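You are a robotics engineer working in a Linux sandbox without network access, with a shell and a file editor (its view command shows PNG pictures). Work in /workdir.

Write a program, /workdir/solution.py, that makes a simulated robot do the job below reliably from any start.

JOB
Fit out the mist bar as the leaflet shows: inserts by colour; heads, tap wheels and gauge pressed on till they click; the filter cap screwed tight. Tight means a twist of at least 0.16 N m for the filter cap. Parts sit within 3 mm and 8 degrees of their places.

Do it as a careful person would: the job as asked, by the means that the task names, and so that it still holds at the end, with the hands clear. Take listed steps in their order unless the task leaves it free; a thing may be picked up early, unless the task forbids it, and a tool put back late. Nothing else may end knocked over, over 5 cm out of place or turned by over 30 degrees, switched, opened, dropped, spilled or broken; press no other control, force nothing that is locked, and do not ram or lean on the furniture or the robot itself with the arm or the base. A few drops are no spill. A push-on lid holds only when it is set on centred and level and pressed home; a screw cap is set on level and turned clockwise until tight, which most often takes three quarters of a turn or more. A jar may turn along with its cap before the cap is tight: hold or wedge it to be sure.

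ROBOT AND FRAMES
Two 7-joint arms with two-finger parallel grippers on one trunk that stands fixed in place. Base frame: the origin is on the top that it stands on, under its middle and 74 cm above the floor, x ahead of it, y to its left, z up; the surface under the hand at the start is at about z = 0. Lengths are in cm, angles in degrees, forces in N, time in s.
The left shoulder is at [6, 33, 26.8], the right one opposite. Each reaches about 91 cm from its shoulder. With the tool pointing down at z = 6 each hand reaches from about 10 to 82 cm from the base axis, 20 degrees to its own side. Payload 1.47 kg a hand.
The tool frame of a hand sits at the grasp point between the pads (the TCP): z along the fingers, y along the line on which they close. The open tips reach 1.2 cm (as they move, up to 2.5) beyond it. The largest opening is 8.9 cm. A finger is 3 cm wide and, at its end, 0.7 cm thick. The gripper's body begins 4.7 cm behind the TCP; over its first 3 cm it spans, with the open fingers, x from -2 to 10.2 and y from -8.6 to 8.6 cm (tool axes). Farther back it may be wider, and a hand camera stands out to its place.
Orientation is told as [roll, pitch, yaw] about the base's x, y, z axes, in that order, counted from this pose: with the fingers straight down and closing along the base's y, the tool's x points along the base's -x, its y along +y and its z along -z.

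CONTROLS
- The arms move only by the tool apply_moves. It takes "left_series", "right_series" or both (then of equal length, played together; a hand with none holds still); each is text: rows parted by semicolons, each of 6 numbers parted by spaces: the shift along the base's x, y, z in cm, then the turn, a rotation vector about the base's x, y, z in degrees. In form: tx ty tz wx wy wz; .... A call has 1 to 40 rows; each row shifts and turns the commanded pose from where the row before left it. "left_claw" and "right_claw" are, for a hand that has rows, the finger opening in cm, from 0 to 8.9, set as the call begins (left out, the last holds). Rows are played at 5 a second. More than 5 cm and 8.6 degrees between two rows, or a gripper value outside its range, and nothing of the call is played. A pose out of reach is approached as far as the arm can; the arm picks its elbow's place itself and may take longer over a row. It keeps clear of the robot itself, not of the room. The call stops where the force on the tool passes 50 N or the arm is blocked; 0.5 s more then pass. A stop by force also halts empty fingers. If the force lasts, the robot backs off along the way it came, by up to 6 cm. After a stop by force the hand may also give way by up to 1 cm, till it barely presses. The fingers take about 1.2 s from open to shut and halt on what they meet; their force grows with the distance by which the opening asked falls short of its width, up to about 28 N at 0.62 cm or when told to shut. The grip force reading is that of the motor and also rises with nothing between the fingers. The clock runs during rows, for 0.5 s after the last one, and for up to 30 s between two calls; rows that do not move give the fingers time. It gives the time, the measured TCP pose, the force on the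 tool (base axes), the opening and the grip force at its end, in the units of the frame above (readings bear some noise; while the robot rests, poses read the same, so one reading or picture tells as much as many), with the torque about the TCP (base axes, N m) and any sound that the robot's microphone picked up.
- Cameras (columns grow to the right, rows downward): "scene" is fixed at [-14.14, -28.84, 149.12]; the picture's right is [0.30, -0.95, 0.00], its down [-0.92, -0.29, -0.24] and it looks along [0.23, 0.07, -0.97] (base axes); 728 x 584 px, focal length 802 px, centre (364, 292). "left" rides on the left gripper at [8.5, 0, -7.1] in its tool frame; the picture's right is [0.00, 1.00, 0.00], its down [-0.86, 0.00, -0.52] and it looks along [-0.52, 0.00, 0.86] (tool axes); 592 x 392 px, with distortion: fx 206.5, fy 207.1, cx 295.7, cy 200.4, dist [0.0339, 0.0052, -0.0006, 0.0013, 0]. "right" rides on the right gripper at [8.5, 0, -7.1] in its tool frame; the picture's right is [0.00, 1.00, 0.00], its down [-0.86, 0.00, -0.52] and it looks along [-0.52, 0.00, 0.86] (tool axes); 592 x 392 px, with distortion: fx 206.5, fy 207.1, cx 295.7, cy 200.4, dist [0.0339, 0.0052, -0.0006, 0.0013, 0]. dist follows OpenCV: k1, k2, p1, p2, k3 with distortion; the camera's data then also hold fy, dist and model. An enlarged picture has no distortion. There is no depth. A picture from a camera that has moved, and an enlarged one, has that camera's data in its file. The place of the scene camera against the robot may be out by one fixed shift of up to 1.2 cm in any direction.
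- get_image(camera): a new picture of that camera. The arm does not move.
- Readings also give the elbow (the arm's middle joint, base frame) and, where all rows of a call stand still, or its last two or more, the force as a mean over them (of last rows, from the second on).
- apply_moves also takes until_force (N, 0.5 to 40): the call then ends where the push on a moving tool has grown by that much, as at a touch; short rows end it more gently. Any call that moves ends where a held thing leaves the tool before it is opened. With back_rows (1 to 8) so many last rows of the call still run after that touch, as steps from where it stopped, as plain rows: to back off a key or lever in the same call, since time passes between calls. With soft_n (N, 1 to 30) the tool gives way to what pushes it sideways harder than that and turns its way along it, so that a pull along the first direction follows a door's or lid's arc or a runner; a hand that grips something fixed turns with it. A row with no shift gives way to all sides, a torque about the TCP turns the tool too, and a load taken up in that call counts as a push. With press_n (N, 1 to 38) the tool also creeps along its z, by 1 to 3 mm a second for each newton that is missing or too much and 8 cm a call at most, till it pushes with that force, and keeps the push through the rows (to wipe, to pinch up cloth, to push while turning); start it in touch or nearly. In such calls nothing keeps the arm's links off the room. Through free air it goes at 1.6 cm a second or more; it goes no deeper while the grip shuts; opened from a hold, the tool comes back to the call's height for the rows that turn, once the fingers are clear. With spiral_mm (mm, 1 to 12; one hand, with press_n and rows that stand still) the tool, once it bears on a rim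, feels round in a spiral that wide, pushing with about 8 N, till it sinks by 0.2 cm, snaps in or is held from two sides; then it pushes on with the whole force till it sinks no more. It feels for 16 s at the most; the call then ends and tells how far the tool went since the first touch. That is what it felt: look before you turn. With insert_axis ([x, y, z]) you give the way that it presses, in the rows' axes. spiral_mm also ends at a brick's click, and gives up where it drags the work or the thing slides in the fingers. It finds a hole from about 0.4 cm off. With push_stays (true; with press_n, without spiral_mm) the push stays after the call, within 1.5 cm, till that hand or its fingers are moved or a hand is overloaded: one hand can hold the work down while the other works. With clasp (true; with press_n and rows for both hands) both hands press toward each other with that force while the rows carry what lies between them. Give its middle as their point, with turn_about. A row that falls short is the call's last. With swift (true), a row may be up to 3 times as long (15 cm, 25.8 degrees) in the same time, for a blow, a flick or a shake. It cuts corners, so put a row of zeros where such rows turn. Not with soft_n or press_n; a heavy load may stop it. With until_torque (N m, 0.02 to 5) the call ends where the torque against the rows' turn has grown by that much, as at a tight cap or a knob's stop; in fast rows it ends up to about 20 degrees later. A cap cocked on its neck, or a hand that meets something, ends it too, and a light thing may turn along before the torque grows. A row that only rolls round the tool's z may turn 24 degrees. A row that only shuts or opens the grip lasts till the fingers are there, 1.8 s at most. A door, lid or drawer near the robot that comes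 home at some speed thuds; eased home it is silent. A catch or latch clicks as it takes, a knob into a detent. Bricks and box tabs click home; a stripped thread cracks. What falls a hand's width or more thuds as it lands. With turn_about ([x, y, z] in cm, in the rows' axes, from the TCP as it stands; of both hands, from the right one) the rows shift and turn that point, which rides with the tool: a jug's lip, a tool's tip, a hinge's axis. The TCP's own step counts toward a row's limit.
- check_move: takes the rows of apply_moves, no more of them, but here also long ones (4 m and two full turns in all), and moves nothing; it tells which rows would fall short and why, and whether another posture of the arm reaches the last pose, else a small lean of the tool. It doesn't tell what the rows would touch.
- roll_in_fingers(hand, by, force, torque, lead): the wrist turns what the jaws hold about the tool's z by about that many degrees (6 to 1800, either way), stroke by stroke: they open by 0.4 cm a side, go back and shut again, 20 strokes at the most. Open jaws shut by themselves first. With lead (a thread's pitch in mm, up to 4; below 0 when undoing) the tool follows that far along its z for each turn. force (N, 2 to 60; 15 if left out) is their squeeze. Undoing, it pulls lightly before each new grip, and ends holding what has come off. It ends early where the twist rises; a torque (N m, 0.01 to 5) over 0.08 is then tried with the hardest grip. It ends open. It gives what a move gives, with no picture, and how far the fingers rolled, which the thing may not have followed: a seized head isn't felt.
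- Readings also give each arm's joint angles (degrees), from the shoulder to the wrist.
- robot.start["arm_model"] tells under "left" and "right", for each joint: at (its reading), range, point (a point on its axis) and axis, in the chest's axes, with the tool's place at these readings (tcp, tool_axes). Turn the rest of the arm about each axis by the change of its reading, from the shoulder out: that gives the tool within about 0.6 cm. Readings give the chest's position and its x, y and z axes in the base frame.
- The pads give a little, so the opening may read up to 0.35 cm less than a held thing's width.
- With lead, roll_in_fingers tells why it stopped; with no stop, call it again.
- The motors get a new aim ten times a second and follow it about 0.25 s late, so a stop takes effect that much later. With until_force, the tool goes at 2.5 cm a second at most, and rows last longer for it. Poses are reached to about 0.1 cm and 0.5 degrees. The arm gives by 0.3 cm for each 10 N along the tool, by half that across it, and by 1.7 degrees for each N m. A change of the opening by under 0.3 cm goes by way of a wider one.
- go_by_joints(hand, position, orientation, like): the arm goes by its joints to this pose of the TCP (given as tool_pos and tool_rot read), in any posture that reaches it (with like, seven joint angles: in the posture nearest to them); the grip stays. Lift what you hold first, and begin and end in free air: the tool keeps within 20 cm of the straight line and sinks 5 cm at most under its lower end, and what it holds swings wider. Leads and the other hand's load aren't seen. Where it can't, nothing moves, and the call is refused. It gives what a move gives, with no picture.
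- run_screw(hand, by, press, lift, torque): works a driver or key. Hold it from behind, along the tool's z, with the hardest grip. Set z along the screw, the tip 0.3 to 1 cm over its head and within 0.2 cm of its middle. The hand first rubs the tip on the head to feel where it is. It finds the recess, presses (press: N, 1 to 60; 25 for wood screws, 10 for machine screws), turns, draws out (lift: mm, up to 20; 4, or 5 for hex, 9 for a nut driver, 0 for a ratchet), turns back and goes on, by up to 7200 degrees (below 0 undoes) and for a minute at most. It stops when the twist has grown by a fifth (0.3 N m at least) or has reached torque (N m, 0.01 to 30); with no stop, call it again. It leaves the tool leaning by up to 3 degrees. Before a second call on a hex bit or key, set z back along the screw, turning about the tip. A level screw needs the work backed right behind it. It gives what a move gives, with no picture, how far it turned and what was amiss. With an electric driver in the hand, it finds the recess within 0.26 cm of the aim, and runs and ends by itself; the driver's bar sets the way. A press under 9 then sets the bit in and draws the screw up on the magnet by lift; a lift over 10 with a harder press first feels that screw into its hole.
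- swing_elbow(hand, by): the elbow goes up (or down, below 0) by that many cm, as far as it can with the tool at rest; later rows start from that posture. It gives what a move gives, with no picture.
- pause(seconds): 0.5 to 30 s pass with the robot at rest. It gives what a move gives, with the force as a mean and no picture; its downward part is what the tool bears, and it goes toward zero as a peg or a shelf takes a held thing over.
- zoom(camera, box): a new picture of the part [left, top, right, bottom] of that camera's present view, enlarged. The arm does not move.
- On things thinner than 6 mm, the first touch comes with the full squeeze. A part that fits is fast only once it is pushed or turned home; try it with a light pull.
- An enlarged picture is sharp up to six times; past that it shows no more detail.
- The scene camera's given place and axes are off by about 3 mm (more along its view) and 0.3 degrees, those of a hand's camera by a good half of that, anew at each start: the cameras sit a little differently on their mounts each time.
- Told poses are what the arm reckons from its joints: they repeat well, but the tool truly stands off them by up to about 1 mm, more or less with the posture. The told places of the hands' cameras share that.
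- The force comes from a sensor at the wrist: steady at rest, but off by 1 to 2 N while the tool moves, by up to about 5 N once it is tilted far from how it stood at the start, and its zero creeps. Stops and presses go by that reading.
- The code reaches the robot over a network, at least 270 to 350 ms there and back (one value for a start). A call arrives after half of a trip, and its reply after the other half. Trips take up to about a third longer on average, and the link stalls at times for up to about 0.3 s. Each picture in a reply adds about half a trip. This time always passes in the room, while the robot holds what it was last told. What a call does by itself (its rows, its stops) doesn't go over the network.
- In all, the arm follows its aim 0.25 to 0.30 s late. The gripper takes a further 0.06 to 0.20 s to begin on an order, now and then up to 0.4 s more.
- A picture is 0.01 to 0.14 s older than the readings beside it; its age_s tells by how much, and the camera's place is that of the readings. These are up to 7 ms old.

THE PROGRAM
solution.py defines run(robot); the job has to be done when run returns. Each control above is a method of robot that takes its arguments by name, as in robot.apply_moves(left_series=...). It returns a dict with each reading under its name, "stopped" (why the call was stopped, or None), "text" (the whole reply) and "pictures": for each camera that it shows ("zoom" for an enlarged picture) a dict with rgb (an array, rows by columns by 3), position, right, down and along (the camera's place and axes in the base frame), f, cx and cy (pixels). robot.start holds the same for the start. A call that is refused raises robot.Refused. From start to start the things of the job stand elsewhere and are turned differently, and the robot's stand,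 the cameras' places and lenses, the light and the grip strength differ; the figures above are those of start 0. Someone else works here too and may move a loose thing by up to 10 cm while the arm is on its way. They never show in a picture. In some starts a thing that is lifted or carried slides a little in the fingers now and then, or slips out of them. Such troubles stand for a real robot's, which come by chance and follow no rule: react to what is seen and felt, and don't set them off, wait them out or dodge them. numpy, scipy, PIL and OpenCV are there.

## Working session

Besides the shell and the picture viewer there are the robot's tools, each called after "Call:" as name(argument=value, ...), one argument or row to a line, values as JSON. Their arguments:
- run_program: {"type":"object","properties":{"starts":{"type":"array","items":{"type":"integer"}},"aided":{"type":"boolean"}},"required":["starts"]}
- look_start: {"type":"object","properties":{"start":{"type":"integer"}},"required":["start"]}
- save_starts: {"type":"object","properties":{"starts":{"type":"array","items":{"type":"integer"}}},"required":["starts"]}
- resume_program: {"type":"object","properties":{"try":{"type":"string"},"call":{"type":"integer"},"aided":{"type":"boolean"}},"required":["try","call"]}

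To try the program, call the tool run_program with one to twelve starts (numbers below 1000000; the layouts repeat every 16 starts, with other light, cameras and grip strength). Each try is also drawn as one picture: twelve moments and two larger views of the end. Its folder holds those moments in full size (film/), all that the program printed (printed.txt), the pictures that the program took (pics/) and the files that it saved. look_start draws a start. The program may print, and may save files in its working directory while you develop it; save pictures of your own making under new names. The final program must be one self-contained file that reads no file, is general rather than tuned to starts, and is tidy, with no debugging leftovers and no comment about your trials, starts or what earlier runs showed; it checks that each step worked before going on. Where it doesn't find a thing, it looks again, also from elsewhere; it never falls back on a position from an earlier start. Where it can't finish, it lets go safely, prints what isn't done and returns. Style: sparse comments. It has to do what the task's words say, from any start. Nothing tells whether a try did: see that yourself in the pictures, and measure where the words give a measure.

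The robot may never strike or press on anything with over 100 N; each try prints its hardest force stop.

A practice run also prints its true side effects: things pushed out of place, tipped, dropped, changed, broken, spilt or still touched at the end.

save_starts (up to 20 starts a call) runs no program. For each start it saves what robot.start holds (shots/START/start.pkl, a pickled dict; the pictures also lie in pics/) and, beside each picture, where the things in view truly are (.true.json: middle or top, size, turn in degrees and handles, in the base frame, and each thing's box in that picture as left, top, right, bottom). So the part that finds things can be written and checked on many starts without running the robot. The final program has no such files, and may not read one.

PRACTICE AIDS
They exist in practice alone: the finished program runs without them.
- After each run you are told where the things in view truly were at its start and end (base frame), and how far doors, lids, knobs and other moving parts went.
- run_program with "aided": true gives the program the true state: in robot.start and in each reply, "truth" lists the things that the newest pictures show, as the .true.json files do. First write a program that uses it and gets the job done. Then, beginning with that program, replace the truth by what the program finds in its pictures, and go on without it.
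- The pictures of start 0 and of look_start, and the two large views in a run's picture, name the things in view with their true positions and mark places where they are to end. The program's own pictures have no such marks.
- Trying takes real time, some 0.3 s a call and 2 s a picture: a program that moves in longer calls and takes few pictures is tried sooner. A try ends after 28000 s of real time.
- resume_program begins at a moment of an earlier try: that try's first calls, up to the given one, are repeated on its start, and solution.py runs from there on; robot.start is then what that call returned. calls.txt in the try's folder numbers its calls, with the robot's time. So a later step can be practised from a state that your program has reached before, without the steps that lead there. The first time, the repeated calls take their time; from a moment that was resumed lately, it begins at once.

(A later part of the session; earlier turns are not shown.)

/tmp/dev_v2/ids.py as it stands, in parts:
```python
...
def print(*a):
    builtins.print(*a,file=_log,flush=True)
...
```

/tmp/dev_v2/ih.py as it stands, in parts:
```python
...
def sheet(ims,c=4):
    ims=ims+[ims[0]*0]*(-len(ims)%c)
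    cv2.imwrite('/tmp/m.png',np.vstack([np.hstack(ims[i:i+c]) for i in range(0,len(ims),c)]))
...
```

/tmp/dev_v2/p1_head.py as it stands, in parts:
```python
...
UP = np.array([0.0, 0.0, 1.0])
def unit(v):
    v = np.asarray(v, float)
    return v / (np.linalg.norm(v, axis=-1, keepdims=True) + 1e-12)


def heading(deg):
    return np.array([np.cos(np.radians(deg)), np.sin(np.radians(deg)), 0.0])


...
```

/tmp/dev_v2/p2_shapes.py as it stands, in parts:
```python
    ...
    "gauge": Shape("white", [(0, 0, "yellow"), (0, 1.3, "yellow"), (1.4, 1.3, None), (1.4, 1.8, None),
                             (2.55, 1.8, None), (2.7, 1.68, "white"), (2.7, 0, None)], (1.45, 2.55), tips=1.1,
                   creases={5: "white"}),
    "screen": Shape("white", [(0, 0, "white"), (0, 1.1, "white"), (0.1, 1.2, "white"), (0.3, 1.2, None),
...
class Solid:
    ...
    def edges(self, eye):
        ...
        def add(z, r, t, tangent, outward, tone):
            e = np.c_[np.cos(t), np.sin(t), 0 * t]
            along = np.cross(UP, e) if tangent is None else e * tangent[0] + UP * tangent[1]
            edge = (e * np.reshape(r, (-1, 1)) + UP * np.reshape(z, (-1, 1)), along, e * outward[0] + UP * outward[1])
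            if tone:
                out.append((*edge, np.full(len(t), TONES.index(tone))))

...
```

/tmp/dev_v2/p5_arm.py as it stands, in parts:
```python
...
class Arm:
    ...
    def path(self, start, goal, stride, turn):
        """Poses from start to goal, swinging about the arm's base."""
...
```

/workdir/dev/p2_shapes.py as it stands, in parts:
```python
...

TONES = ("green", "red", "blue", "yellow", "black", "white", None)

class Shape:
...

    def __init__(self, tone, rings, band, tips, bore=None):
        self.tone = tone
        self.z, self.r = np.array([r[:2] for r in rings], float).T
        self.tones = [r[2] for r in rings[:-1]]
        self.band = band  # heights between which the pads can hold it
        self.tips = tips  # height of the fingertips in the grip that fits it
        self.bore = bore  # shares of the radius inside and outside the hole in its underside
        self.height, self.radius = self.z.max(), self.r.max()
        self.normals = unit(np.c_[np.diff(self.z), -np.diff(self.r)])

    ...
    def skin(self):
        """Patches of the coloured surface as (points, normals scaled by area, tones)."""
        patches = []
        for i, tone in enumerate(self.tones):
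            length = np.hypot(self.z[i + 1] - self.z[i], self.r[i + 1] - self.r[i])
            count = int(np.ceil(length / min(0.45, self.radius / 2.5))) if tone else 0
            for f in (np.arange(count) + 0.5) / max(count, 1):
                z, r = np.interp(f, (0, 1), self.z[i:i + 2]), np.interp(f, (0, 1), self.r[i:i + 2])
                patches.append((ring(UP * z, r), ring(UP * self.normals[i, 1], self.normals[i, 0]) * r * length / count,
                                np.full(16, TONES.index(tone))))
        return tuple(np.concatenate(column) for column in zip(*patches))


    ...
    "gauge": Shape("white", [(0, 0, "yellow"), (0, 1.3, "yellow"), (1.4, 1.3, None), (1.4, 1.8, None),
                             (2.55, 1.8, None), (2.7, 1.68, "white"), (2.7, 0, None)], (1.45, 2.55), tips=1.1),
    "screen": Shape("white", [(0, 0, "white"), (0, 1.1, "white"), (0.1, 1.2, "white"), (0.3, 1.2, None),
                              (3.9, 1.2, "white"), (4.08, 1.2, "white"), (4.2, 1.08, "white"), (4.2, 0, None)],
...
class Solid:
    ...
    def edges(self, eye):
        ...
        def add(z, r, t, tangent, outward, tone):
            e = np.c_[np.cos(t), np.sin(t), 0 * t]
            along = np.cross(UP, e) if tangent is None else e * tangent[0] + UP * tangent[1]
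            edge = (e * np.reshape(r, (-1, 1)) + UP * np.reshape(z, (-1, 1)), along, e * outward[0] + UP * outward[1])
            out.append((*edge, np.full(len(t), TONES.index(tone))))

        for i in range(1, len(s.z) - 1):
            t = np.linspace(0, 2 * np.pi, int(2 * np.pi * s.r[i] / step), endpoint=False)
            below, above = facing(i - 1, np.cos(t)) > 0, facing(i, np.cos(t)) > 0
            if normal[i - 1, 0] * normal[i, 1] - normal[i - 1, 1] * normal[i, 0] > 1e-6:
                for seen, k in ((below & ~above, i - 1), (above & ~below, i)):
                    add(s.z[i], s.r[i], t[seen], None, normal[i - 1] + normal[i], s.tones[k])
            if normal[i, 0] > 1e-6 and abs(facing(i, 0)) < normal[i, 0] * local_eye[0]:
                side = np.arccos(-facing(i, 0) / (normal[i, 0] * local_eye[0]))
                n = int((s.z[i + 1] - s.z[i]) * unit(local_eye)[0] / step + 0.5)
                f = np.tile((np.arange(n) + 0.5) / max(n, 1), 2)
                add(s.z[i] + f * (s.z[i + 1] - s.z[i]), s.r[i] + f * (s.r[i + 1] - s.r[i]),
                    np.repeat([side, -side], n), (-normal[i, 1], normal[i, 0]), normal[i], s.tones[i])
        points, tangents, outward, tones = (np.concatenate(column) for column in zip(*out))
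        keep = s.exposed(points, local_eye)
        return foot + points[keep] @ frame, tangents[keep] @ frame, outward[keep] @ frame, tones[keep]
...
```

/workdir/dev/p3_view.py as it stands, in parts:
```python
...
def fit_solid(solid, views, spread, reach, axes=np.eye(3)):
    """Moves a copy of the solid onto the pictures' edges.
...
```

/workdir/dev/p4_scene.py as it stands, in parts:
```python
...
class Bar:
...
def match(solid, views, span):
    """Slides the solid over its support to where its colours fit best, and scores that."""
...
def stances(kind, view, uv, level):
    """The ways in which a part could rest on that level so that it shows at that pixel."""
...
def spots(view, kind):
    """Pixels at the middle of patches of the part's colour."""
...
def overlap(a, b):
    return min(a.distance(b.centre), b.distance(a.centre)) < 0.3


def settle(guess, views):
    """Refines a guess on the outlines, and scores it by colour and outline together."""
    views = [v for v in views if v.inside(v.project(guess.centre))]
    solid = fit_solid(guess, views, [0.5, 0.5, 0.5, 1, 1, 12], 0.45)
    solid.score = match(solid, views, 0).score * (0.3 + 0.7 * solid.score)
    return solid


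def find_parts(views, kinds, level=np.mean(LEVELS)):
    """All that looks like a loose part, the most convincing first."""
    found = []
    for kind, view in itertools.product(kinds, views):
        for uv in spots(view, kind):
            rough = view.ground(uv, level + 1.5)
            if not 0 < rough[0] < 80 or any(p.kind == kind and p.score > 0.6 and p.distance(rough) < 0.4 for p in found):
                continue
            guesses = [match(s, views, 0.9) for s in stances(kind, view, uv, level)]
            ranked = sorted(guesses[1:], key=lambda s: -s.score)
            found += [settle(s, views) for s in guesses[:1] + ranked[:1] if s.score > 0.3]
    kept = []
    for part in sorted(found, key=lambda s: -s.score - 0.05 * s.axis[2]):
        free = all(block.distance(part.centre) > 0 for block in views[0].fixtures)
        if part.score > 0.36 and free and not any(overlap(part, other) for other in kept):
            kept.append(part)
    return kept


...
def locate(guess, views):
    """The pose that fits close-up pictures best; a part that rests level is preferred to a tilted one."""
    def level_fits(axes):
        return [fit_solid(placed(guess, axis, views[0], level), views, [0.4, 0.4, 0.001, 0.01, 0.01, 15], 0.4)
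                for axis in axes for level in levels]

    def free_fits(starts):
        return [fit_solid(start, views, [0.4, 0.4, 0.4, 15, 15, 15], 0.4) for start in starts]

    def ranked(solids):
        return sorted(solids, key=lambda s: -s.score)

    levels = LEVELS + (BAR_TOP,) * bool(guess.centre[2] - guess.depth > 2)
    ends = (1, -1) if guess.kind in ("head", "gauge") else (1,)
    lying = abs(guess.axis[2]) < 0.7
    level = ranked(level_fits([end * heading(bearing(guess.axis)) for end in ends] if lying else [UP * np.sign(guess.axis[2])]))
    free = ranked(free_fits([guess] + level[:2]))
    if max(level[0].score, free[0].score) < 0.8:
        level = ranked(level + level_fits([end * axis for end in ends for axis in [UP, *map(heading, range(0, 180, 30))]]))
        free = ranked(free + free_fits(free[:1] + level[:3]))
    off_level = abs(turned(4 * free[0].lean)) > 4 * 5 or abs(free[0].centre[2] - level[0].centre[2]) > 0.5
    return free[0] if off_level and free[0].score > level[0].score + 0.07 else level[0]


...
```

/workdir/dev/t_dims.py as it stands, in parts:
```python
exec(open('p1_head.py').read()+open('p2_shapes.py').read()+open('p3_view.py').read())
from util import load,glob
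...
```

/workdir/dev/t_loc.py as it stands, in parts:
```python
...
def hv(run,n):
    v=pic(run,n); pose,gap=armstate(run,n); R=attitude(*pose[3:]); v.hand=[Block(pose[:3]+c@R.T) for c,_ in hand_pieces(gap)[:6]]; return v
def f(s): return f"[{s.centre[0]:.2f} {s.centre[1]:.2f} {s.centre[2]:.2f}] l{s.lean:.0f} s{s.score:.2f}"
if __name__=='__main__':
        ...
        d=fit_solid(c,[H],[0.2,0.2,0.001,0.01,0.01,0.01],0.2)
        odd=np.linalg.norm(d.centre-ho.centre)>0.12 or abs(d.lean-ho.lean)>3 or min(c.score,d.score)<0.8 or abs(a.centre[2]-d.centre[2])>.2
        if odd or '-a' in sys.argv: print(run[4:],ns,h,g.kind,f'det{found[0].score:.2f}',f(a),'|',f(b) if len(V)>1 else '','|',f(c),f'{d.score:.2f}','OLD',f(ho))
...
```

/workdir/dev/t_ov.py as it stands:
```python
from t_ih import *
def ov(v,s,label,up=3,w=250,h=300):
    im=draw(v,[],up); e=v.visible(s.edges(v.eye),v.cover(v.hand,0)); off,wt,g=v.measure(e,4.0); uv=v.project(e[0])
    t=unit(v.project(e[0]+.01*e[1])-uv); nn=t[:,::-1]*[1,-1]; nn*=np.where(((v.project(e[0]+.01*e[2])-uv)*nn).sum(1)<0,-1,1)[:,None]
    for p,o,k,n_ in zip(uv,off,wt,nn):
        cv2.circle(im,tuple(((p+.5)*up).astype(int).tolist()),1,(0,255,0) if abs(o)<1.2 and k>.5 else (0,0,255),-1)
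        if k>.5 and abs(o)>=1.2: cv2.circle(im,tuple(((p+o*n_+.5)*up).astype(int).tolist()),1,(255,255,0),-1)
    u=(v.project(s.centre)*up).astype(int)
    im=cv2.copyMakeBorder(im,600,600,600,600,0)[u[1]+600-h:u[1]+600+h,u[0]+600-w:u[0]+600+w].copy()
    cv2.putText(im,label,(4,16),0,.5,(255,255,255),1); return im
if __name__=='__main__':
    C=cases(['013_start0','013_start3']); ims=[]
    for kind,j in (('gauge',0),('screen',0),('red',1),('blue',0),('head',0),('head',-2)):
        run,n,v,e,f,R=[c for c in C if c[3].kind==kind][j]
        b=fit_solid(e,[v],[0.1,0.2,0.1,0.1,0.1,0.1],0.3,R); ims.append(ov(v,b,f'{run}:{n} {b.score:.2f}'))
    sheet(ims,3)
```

View /tmp/m.png

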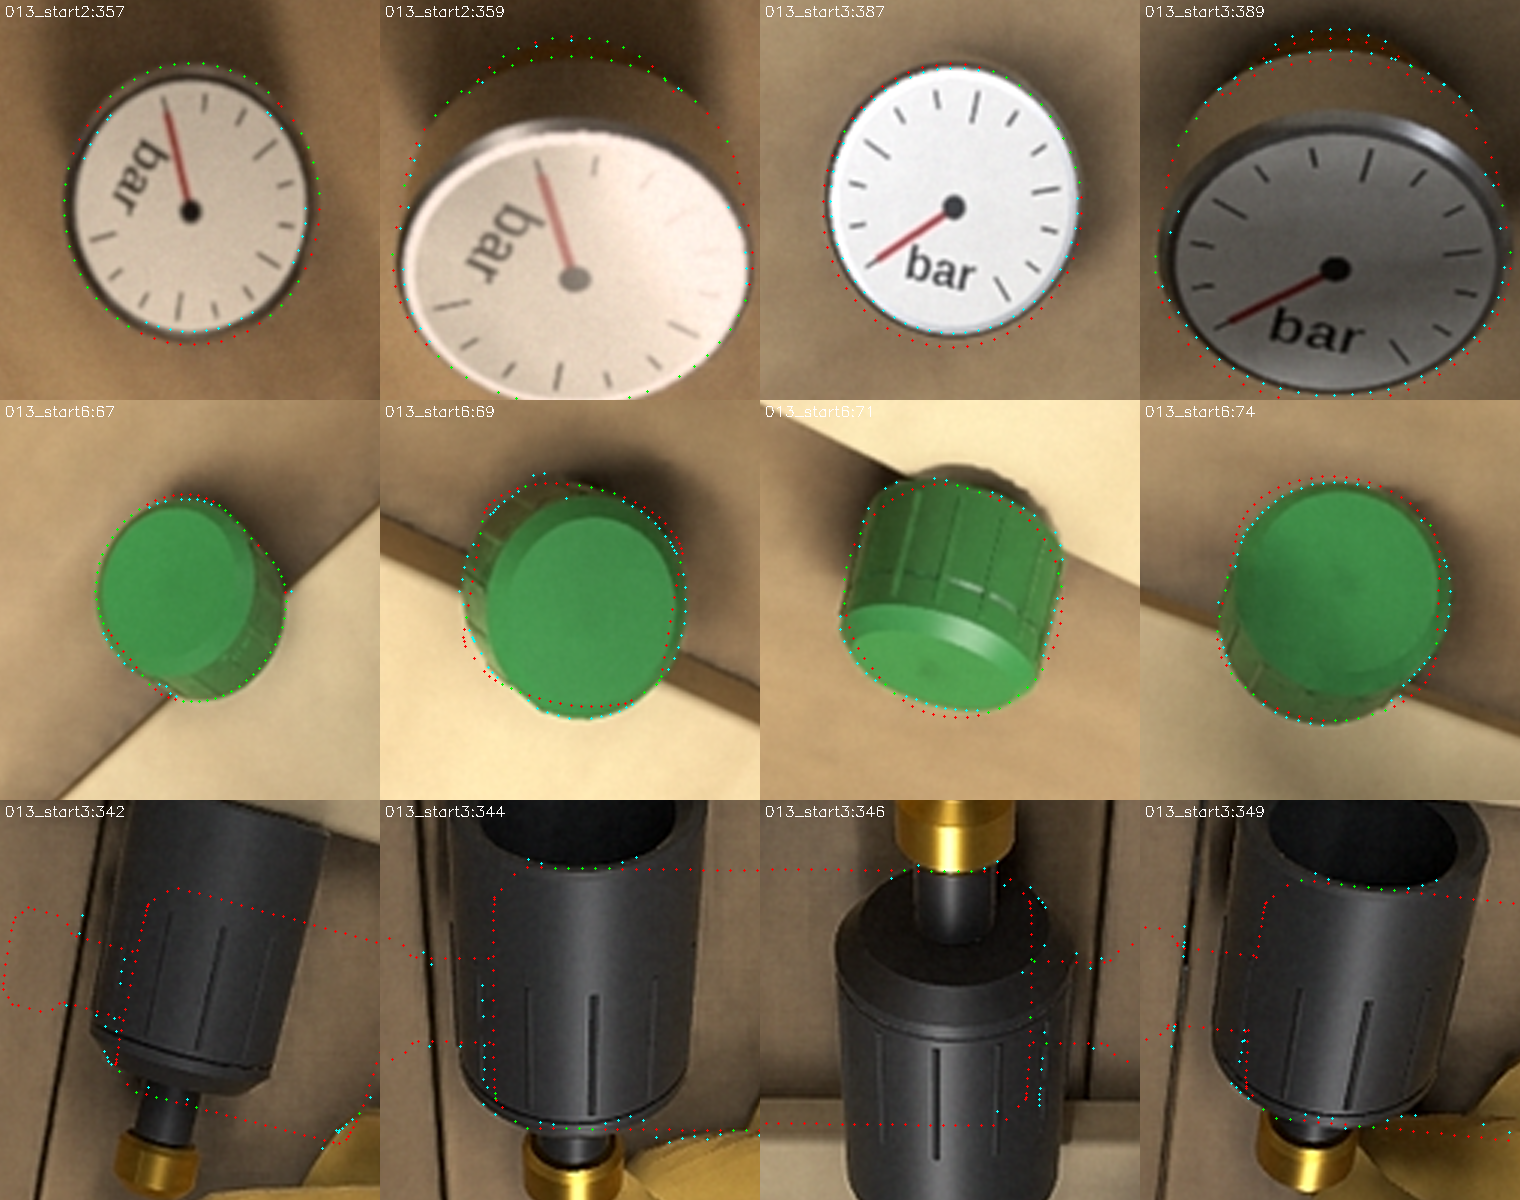

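```bash
cd /workdir/dev && python3 - <<'E'
p='p2_shapes.py'; s=open(p).read()
s=s.replace('"black", "white", None)','"black", "white", "plain")')
s=s.replace('''            out.append((*edge, np.full(len(t), TONES.index(tone))))''','''            if tone:
                out.append((*edge, np.full(len(t), TONES.index(tone))))''')
s=s.replace('''            if normal[i, 0] > 1e-6 and''','''            if i == s.crease:
                add(s.z[i], s.r[i], t[below & above], None, (normal[i, 1], -normal[i, 0]), s.tone)
            if normal[i, 0] > 1e-6 and''')
s=s.replace('rings, band, tips, bore=None','rings, band, tips, bore=None, crease=None').replace('        self.height, self.radius =','        self.crease = crease  # a ring that shows as an edge from all sides\n        self.height, self.radius =')
s=s.replace(', tips=1.1),',', tips=1.1,\n                   crease=5),').replace('(0.3, 1.2, None)','(0.3, 1.2, "plain")')
s=s.replace('if tone else 0','if tone in TONES[:-1] else 0')
open(p,'w').write(s)
E
sed -i 's/l{s.lean:.0f} s/l{s.lean:.0f} h{bearing(s.axis)*(s.lean>1):.0f} s/' t_loc.py
cat > /tmp/t5.py <<'E'
import sys; sys.path.insert(0,'/workdir/dev')
from t_loc import *
run='013_start3'; V=[hv(run,n) for n in (342,344,346,349)]
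v=V[0]
for uv in spots(v,'head'):
    g=[match(s,[v],0.9) for s in stances('head',v,uv,.45)]; r=sorted(g[1:],key=lambda s:-s.score)
    print(uv,[f(x) for x in g[:1]+r[:3]],[f(settle(x,[v])) for x in g[:1]+r[:3]])
t=Solid('head',np.array([27.73,-39.2,1.4]),heading(-89))
print(f(locate(t,V)),[f(fit_solid(t,[x],[0.4, 0.4, 0.001, 0.01, 0.01, 15], 0.4)) for x in V])
from t_ov import ov
sheet([ov(x,t,'',2,200,300) for x in V])
run='013_start6'; V=[hv(run,n) for n in (67,69,71,74)]
print(f(locate(Solid('wheel',np.array([51.03,20.45,1.28])),V)))
E
python3 /tmp/t5.py
```

```text
[296. 165.] ['[27.61 -37.89 3.15] l0 h0 s0.42', '[27.51 -39.06 1.85] l90 h-100 s0.84', '[27.74 -39.06 1.85] l90 h-80 s0.81', '[27.73 -38.99 1.85] l90 h-60 s0.76'] ['[27.49 -37.87 3.46] l0 h0 s0.09', '[27.43 -39.08 2.28] l90 h-96 s0.51', '[27.71 -39.21 1.58] l90 h-89 s0.89', '[27.68 -39.01 1.91] l90 h-61 s0.36']
[27.73 -39.23 1.40] l90 h-90 s0.82 ['[27.72 -39.22 1.40] l90 h-89 s0.89', '[27.75 -39.27 1.40] l90 h-90 s0.75', '[27.71 -39.26 1.40] l90 h-90 s0.86', '[27.74 -39.18 1.40] l90 h-90 s0.80']
[50.96 20.41 1.20] l22 h-168 s0.57
```

View /tmp/m.png

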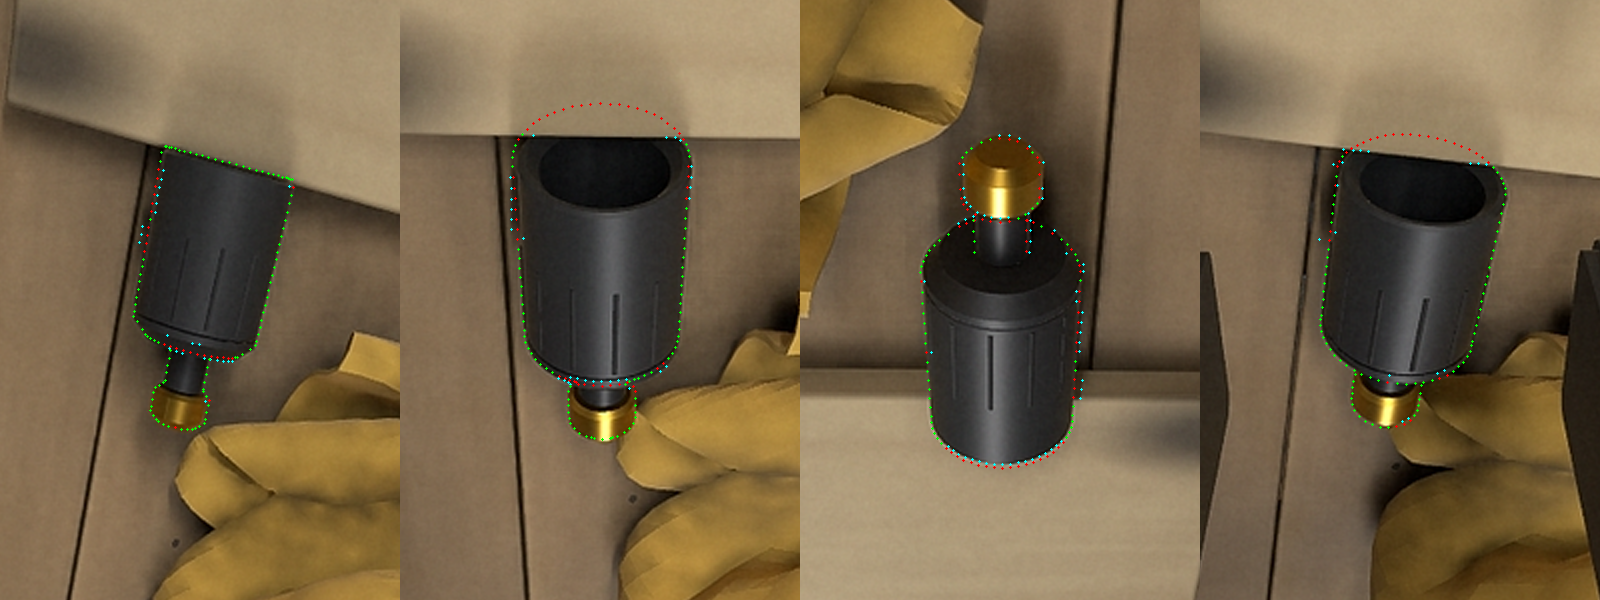

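```bash
cd /workdir/dev && python3 - <<'E'
p='p4_scene.py'; s=open(p).read()
s=s.replace('''            found += [settle(s, views) for s in guesses[:1] + ranked[:1] if s.score > 0.3]
''','''            for guess in guesses[:1] + ranked[:3]:
                if guess.score > 0.3:
                    found.append(settle(guess, views))
                    if guess is not guesses[0] and max(p.score for p in found[-2:] if overlap(p, guess)) > 0.7:
                        break
''') if 0 else s.replace('''            found += [settle(s, views) for s in guesses[:1] + ranked[:1] if s.score > 0.3]
''','''            tried = [settle(s, views) for s in guesses[:1] + ranked[:1] if s.score > 0.3]
            if all(s.score < 0.7 for s in tried):
                tried += [settle(s, views) for s in ranked[1:3] if s.score > 0.5]
            found += tried
''')
s=s.replace('''        level = ranked(level + level_fits([end * axis for end in ends for axis in [UP, *map(heading, range(0, 180, 30))]]))
        free = ranked(free + free_fits(free[:1] + level[:3]))
''','''        sideways = [heading(turn) for turn in range(0, 180, 30)]
        level = ranked(level + level_fits([end * axis for end in ends for axis in [UP] + sideways]))
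        tilted = [Solid(guess.kind, free[0].centre, unit(2 * UP + heading(turn))) for turn in range(0, 360, 60)]
        free = ranked(free + free_fits(free[:1] + level[:3] + tilted))
''')
open(p,'w').write(s)
E
sed -i 's/ or abs(a.centre\[2\]-d.centre\[2\])>.2//' t_loc.py
time (python3 t_loc.py 013_start0 013_start1 013_start2 > /tmp/a.txt & python3 t_loc.py 013_start3 013_start4 013_start6 > /tmp/b.txt; wait); cat /tmp/a.txt /tmp/b.txt; cat t_det.py
```

```text
start0 [350] 357 screen det0.94 [12.45 25.84 2.10] l0 h0 s0.76 |  | [12.41 25.83 2.10] l0 h0 s0.73 0.69 OLD [12.41 25.83 2.10] l0 h0 s0.50
013_start0 22
start1 [144, 146, 148] 152 yellow det0.95 [23.59 0.95 0.60] l90 h104 s0.92 | [23.57 0.93 0.60] l90 h104 s0.96 | [23.63 0.88 0.60] l90 h104 s0.92 0.71 OLD [23.79 0.73 0.60] l90 h104 s0.90
start1 [427] 429 screen det0.95 [28.66 36.63 2.10] l0 h0 s0.97 |  | [28.69 36.65 2.10] l0 h0 s0.79 0.74 OLD [28.71 36.65 2.10] l0 h0 s0.58
start1 [458] 460 screen det0.72 [37.05 47.29 3.00] l0 h0 s0.71 |  | [36.98 47.45 2.90] l5 h-63 s0.88 0.90 OLD [37.06 47.30 3.00] l0 h0 s0.50
013_start1 25
start2 [47] 49 wheel det0.90 [29.45 26.55 1.07] l5 h-94 s1.00 |  | [29.43 26.53 0.86] l0 h-0 s0.40 0.00 OLD [29.46 26.52 0.86] l0 h0 s0.00
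start2 [133] 135 wheel det0.99 [18.97 53.44 0.86] l0 h-0 s1.00 |  | [18.98 53.45 0.86] l0 h0 s0.87 0.76 OLD [19.01 53.46 0.86] l0 h0 s0.78
start2 [145] 147 wheel det0.98 [29.38 57.69 0.86] l0 h-0 s0.98 |  | [29.43 57.70 0.86] l0 h-0 s0.88 0.78 OLD [29.51 57.70 0.86] l0 h0 s0.78
start2 [357] 359 gauge det0.99 [30.68 6.47 1.35] l0 h0 s1.00 |  | [30.66 6.50 1.35] l0 h-0 s0.61 0.85 OLD [30.64 6.51 1.35] l0 h0 s0.82
start2 [369] 372 screen det0.83 [17.56 34.87 2.10] l0 h0 s0.63 |  | [17.55 34.87 2.10] l0 h0 s0.67 0.72 OLD [17.59 34.85 2.10] l0 h0 s0.58
start2 [382] 384 screen det0.84 [27.88 35.65 2.07] l5 h-18 s0.92 |  | [27.95 35.55 2.92] l4 h-51 s0.72 0.70 OLD [27.94 35.55 3.00] l0 h0 s0.26
013_start2 25
start3 [95] 98 wheel det0.97 [18.19 26.83 0.86] l0 h-0 s1.00 |  | [18.19 26.84 0.86] l0 h-0 s0.48 0.01 OLD [18.20 26.84 0.86] l0 h0 s0.00
start3 [283] 285 head det0.85 [29.59 -2.93 2.70] l0 h0 s0.99 |  | [29.58 -2.91 2.70] l0 h0 s0.88 0.80 OLD [29.57 -2.88 2.70] l0 h0 s0.80
start3 [342, 344, 346] 349 head det0.89 [27.72 -39.22 1.40] l90 h-89 s0.89 | [27.72 -39.24 1.40] l90 h-90 s0.83 | [27.73 -39.23 1.40] l90 h-90 s0.82 0.80 OLD [27.73 -39.14 1.40] l90 h-89 s0.57
start3 [387] 389 gauge det0.99 [38.40 52.58 1.35] l0 h-0 s1.00 |  | [38.37 52.56 1.35] l0 h0 s0.82 0.69 OLD [38.45 52.66 1.35] l0 h0 s0.39
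start3 [404] 406 screen det0.98 [49.00 23.33 2.10] l0 h0 s1.00 |  | [48.98 23.33 2.10] l0 h0 s0.79 0.66 OLD [48.98 23.31 2.10] l0 h0 s0.69
013_start3 24
start4 [83, 85, 87] 90 wheel det0.74 [24.78 63.74 1.20] l90 h91 s0.72 | [24.63 63.72 1.20] l90 h89 s0.85 | [24.63 63.71 1.20] l90 h89 s0.84 0.74 OLD [24.66 63.72 1.20] l90 h90 s0.81
start4 [100] 102 wheel det0.87 [26.50 55.05 1.76] l0 h-0 s0.95 |  | [26.50 55.06 1.76] l0 h-0 s0.44 0.00 OLD [26.55 55.06 1.76] l0 h0 s0.00
start4 [252, 254, 256] 259 head det0.76 [52.71 -11.98 1.40] l90 h-1 s0.92 | [52.72 -11.99 1.40] l90 h-1 s0.89 | [52.72 -11.99 1.40] l90 h-1 s0.86 0.77 OLD [52.66 -12.01 1.40] l90 h-1 s0.75
start4 [309] 311 gauge det0.99 [48.55 47.06 2.25] l0 h-0 s1.00 |  | [48.57 47.09 2.25] l0 h0 s0.74 0.61 OLD [48.61 47.06 2.25] l0 h0 s0.57
013_start4 23
start6 [36] 38 wheel det0.95 [29.74 -2.45 0.86] l0 h0 s0.95 |  | [29.74 -2.45 0.86] l0 h0 s0.45 0.02 OLD [29.74 -2.43 0.86] l0 h0 s0.00
start6 [124] 126 wheel det0.96 [15.91 -12.49 1.76] l0 h0 s0.97 |  | [15.98 -12.58 0.86] l0 h-0 s0.86 0.79 OLD [15.98 -12.55 0.86] l0 h0 s0.76
start6 [137, 139, 141] 144 wheel det0.61 [46.92 31.70 1.81] l16 h76 s0.95 | [46.87 31.74 1.20] l21 h84 s0.85 | [46.87 31.75 1.20] l21 h85 s0.87 0.91 OLD [46.86 31.78 1.28] l28 h86 s0.93
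start6 [167] 169 red det0.76 [34.41 -38.70 2.40] l0 h-0 s0.98 |  | [34.39 -38.71 2.40] l0 h-0 s0.99 1.00 OLD [34.12 -39.20 1.50] l0 h0 s0.74
start6 [524] 526 screen det0.94 [48.23 -7.36 3.00] l0 h0 s0.92 |  | [48.33 -7.43 2.10] l0 h0 s0.80 0.74 OLD [48.43 -7.48 2.10] l0 h0 s0.49
013_start6 24
from lib import *
import sys,time,re
NAMES={'tap wheel':'wheel','mist head':'head','pressure gauge':'gauge','filter screen':'screen','filter cap':'cap'}
def kind(t): return NAMES.get(t['name'],t['name'].split()[0])
KIT={"wheel": 5, "red": 2, "blue": 2, "yellow": 1, "head": 5, "gauge": 1, "screen": 1, "cap": 1}
def scene(run,idx=(0,1,2,3,6,7,8,9)):
    A=views(run); V=[A[i] for i in idx]
    bar=find_bar(V); bar,q=fit_bar(bar,V,1.0,.6)
    global FIX; FIX=[]
    for half in (A[:6],A[6:]):
        fix=np.zeros(6)
        for v in half: v.fix=fix
        bar,q=fit_bar(bar,half,1.0,.6,fix=fix); FIX.append((bar.origin[:2].round(2).tolist(),round(float(bar.yaw),2),round(float(q),2),(fix*[1,1,1,57,57,57]).round(2).tolist()))
    F=bar.blocks()+find_leaflet(V,bar)+find_cloth(V)+[pillar(np.array([6,s*33,0.]),r,h) for s in (1,-1) for r,h in ((6.5,1),(5,25))]
    for v in A: v.fixtures=F
    return A,V,bar,F
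if __name__=='__main__':
  for run in sys.argv[1:]:
    t0=time.time(); k=int(run.split('start')[1])%16
    A,V,bar,F=scene(run); t1=time.time()
    P=find_parts(V,SHAPES); T=[t for t in truth(k) if 'bar' not in t['name']]
    print(run,FIX if os.environ.get('V') else '',round(time.time()-t1,1),end='')
    out=[];lo=1;err=0
    for kd in KIT:
        Q=[p for p in P if p.kind==kd]
        if len(Q)<KIT[kd]: out.append(f'MISSING {kd}')
        for i,p in enumerate(Q):
            t=min([t for t in T if kind(t)==kd],key=lambda t:flat(t['centre'],p.centre),default=None); d=flat(t['centre'],p.centre) if t else 99
            if d<2 and i<KIT[kd]:
                lo=min(lo,p.score); err=max(err,d)
                if abs(t['tilt']-p.lean)>20 or abs(t['centre'][2]-p.centre[2])>.6 or p.score<.5: out.append(f'({kd} {p.centre.round(1)} lean {p.lean:.0f}/{t["tilt"]} z{t["centre"][2]} {p.score:.2f})')
            elif i>=KIT[kd] or p.score<.6: out.append(f'{"extra" if i>=KIT[kd] else "?"} {kd} {p.centre.round(0)} l{p.lean:.0f} {p.score:.2f}')
    print(f'   low {lo:.2f} err {err:.2f}','; '.join(out))
    ims=[]
    for v in V:
        c=np.einsum('khw,kc->hwc',v.tones,np.array([[0,255,0],[0,0,255],[255,0,0],[0,255,255],[255,0,255],[255,255,255]],'f4')).clip(0,255)
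        ims.append((c*(1-.6*v.masked[...,None])*.8+.25*v.rgb[...,::-1]).clip(0,255).astype('u1'))
    mont(ims,4,460,305)
real	0m56.243s
user	1m50.763s
sys	0m0.658s
```

```bash
cd /workdir/dev && wc -l p*.py dbg.py mock.py && cat p1_head.py p2_shapes.py
```

```text
   55 p1_head.py
  180 p2_shapes.py
  179 p3_view.py
  311 p4_scene.py
  224 p5_arm.py
  103 p6_grasp.py
  399 p7_job.py
   44 dbg.py
   80 mock.py
 1575 total
"""Fits out the seedling mist bar: tap wheels, inserts, heads, gauge, filter screen, filter cap.

Lengths are in cm, angles in degrees, forces in N.
"""
import itertools
from contextlib import suppress
from dataclasses import dataclass, field
from functools import cached_property, lru_cache

import cv2
import numpy as np
from scipy.linalg import block_diag
from scipy.ndimage import gaussian_filter1d
from scipy.spatial import ConvexHull
from scipy.spatial.transform import Rotation

UP = np.array([0.0, 0.0, 1.0])


def unit(v):
    v = np.asarray(v, float)
    return v / (np.linalg.norm(v, axis=-1, keepdims=True) + 1e-12)


def heading(deg):
    return np.array([np.cos(np.radians(deg)), np.sin(np.radians(deg)), 0.0])


def bearing(v):
    return np.degrees(np.arctan2(v[1], v[0]))


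def turned(deg):
    return (deg + 180.0) % 360.0 - 180.0


def angle(a, b):
    return np.degrees(np.arccos(np.clip(np.dot(a, b), -1, 1)))


def spin(rotvec):
    return Rotation.from_rotvec(rotvec).as_matrix()


def flat(a, b):
    return float(np.hypot(a[0] - b[0], a[1] - b[1]))


def ramp(x, low, high):
    return np.clip((x - low) / (high - low), 0, 1)


def ring(centre, r, count=16):
    t = np.linspace(0, 2 * np.pi, count, endpoint=False)
    return centre + r * np.c_[np.cos(t), np.sin(t), 0 * t]


# ---------------------------------------------------------------- shapes

TONES = ("green", "red", "blue", "yellow", "black", "white", "plain")


class Shape:
    """A solid of revolution: rings of (height, radius, tone of the surface up to the next ring)."""

    def __init__(self, tone, rings, band, tips, bore=None, crease=None):
        self.tone = tone
        self.z, self.r = np.array([r[:2] for r in rings], float).T
        self.tones = [r[2] for r in rings[:-1]]
        self.band = band  # heights between which the pads can hold it
        self.tips = tips  # height of the fingertips in the grip that fits it
        self.bore = bore  # shares of the radius inside and outside the hole in its underside
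        self.crease = crease  # a ring that shows as an edge from all sides
        self.height, self.radius = self.z.max(), self.r.max()
        self.normals = unit(np.c_[np.diff(self.z), -np.diff(self.r)])

    def exposed(self, points, eye):
        sight = points[:, None] + unit(eye - points)[:, None] * np.arange(0.15, 6, 0.2)[:, None]
        radius = np.interp(sight[..., 2], self.z + 1e-6 * np.arange(len(self.z)), self.r, left=0, right=0)
        return (np.hypot(sight[..., 0], sight[..., 1]) > radius - 0.02).all(1)

    @cached_property
    def skin(self):
        """Patches of the coloured surface as (points, normals scaled by area, tones)."""
        patches = []
        for i, tone in enumerate(self.tones):
            length = np.hypot(self.z[i + 1] - self.z[i], self.r[i + 1] - self.r[i])
            count = int(np.ceil(length / min(0.45, self.radius / 2.5))) if tone in TONES[:-1] else 0
            for f in (np.arange(count) + 0.5) / max(count, 1):
                z, r = np.interp(f, (0, 1), self.z[i:i + 2]), np.interp(f, (0, 1), self.r[i:i + 2])
                patches.append((ring(UP * z, r), ring(UP * self.normals[i, 1], self.normals[i, 0]) * r * length / count,
                                np.full(16, TONES.index(tone))))
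        return tuple(np.concatenate(column) for column in zip(*patches))


def plug(tone, r, h, low, high, tips, bore=None):
    return Shape(tone, [(0, 0, tone), (0, r - low, tone), (low, r, tone), (h - high, r, tone),
                        (h, r - high, tone), (h, 0, None)], (low, h - high), tips, bore=bore)


INSERTS = ("red", "blue", "yellow")
SHAPES = {
    "wheel": plug("green", 1.2, 1.72, 0.1, 0.2, tips=0.5, bore=(0.2, 0.68)),
    **{colour: plug(colour, 0.6, 3.0, 0.13, 0.13, tips=1.95) for colour in INSERTS},
    "head": Shape("black", [(0, 0, "black"), (0, 1.35, "black"), (0.05, 1.4, "black"), (3.3, 1.4, "black"),
                            (3.6, 1.1, "black"), (3.6, 0.45, "black"), (4.6, 0.45, "yellow"),
                            (4.6, 0.5, "yellow"), (4.75, 0.65, "yellow"), (5.25, 0.65, "yellow"),
                            (5.4, 0.5, "yellow"), (5.4, 0, None)], (0.1, 3.3), tips=1.6),
    "gauge": Shape("white", [(0, 0, "yellow"), (0, 1.3, "yellow"), (1.4, 1.3, None), (1.4, 1.8, None),
                             (2.55, 1.8, None), (2.7, 1.68, "white"), (2.7, 0, None)], (1.45, 2.55), tips=1.1,
                   crease=5),
    "screen": Shape("white", [(0, 0, "white"), (0, 1.1, "white"), (0.1, 1.2, "white"), (0.3, 1.2, "plain"),
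                              (3.9, 1.2, "white"), (4.08, 1.2, "white"), (4.2, 1.08, "white"), (4.2, 0, None)],
                    (0.1, 4.1), tips=3.05),
    "cap": plug("black", 2.46, 3.2, 0.06, 0.3, tips=1.6, bore=(0.6, 0.88)),
}


@dataclass(eq=False)
class Solid:
    kind: str
    centre: np.ndarray
    axis: np.ndarray = field(default_factory=UP.copy)
    score: float = 0.0

    @property
    def shape(self):
        return SHAPES[self.kind]

    @property
    def lean(self):
        return angle(self.axis, UP)

    @property
    def depth(self):
        """How far it reaches below its centre."""
        rise = (self.shape.z - self.shape.height / 2) * self.axis[2]
        return float(np.max(self.shape.r * np.hypot(*self.axis[:2]) - rise))

    def at(self, height):
        return self.centre + self.axis * (height - self.shape.height / 2)

    def moved(self, rotation, shift):
        return Solid(self.kind, rotation @ self.centre + shift, rotation @ self.axis, self.score)

    def flipped(self):
        return Solid(self.kind, self.centre, -self.axis, self.score)

    def frame(self, toward):
        u = toward - self.axis * (toward @ self.axis)
        if np.linalg.norm(u) < 1e-6:
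            u = np.cross(self.axis, [0.6, 0.8, 0.1])
        return np.array([unit(u), np.cross(self.axis, unit(u)), self.axis])

    @property
    def corners(self):
        local = np.concatenate([ring(UP * z, r) for z, r in zip(self.shape.z[1:-1], self.shape.r[1:-1])])
        return self.at(0) + local @ self.frame(UP)

    def distance(self, points):
        d = points - self.centre
        along = d @ self.axis
        side = np.linalg.norm(d - along[..., None] * self.axis, axis=-1) - self.shape.radius
        end = np.abs(along) - self.shape.height / 2
        return np.hypot(np.maximum(side, 0), np.maximum(end, 0)) + np.minimum(np.maximum(side, end), 0)

    def skin(self, eye):
        """Visible patches as (points, apparent areas, tones)."""
        frame = self.frame(eye - self.at(0))
        local_eye = frame @ (eye - self.at(0))
        points, normals, tones = self.shape.skin
        areas = (normals * unit(local_eye - points)).sum(1)
        keep = areas > 0
        keep[keep] = self.shape.exposed(points[keep], local_eye)
        return self.at(0) + points[keep] @ frame, areas[keep], tones[keep]

    def edges(self, eye):
        """The visible outline as (points, tangents, outward directions, tones)."""
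        s, foot = self.shape, self.at(0)
        frame = self.frame(eye - foot)
        local_eye = frame @ (eye - foot)
        normal, step, out = s.normals, np.clip(s.radius / 9, 0.08, 0.2), []

        def facing(k, cos):
            return normal[k, 0] * (local_eye[0] * cos - s.r[k]) + normal[k, 1] * (local_eye[2] - s.z[k])

        def add(z, r, t, tangent, outward, tone):
            e = np.c_[np.cos(t), np.sin(t), 0 * t]
            along = np.cross(UP, e) if tangent is None else e * tangent[0] + UP * tangent[1]
            edge = (e * np.reshape(r, (-1, 1)) + UP * np.reshape(z, (-1, 1)), along, e * outward[0] + UP * outward[1])
            if tone:
                out.append((*edge, np.full(len(t), TONES.index(tone))))

        for i in range(1, len(s.z) - 1):
            t = np.linspace(0, 2 * np.pi, int(2 * np.pi * s.r[i] / step), endpoint=False)
            below, above = facing(i - 1, np.cos(t)) > 0, facing(i, np.cos(t)) > 0
            if normal[i - 1, 0] * normal[i, 1] - normal[i - 1, 1] * normal[i, 0] > 1e-6:
                for seen, k in ((below & ~above, i - 1), (above & ~below, i)):
                    add(s.z[i], s.r[i], t[seen], None, normal[i - 1] + normal[i], s.tones[k])
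            if i == s.crease:
                add(s.z[i], s.r[i], t[below & above], None, (normal[i, 1], -normal[i, 0]), s.tone)
            if normal[i, 0] > 1e-6 and abs(facing(i, 0)) < normal[i, 0] * local_eye[0]:
                side = np.arccos(-facing(i, 0) / (normal[i, 0] * local_eye[0]))
                n = int((s.z[i + 1] - s.z[i]) * unit(local_eye)[0] / step + 0.5)
                f = np.tile((np.arange(n) + 0.5) / max(n, 1), 2)
                add(s.z[i] + f * (s.z[i + 1] - s.z[i]), s.r[i] + f * (s.r[i + 1] - s.r[i]),
                    np.repeat([side, -side], n), (-normal[i, 1], normal[i, 0]), normal[i], s.tones[i])
        points, tangents, outward, tones = (np.concatenate(column) for column in zip(*out))
        keep = s.exposed(points, local_eye)
        return foot + points[keep] @ frame, tangents[keep] @ frame, outward[keep] @ frame, tones[keep]


def standing(kind, foot):
    return Solid(kind, foot + UP * SHAPES[kind].height / 2)


class Block:
    """A convex obstacle."""

    def __init__(self, *corners):
        self.corners = np.vstack(corners)
        self.centre = self.corners.mean(0)
        self.faces = np.unique(ConvexHull(self.corners).equations.round(6), axis=0)

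    def distance(self, points):
        return (points @ self.faces[:, :3].T + self.faces[:, 3]).max(-1)


def pillar(foot, r, height):
    return Block(ring(foot - UP, r), ring(foot + UP * height, r))


def circle(centre, r, tone, sign=1):
    e = ring(0, 1, int(20 + 16 * r))
    return centre + r * e, np.cross(UP, e), sign * e, np.full(len(e), TONES.index(tone))
```

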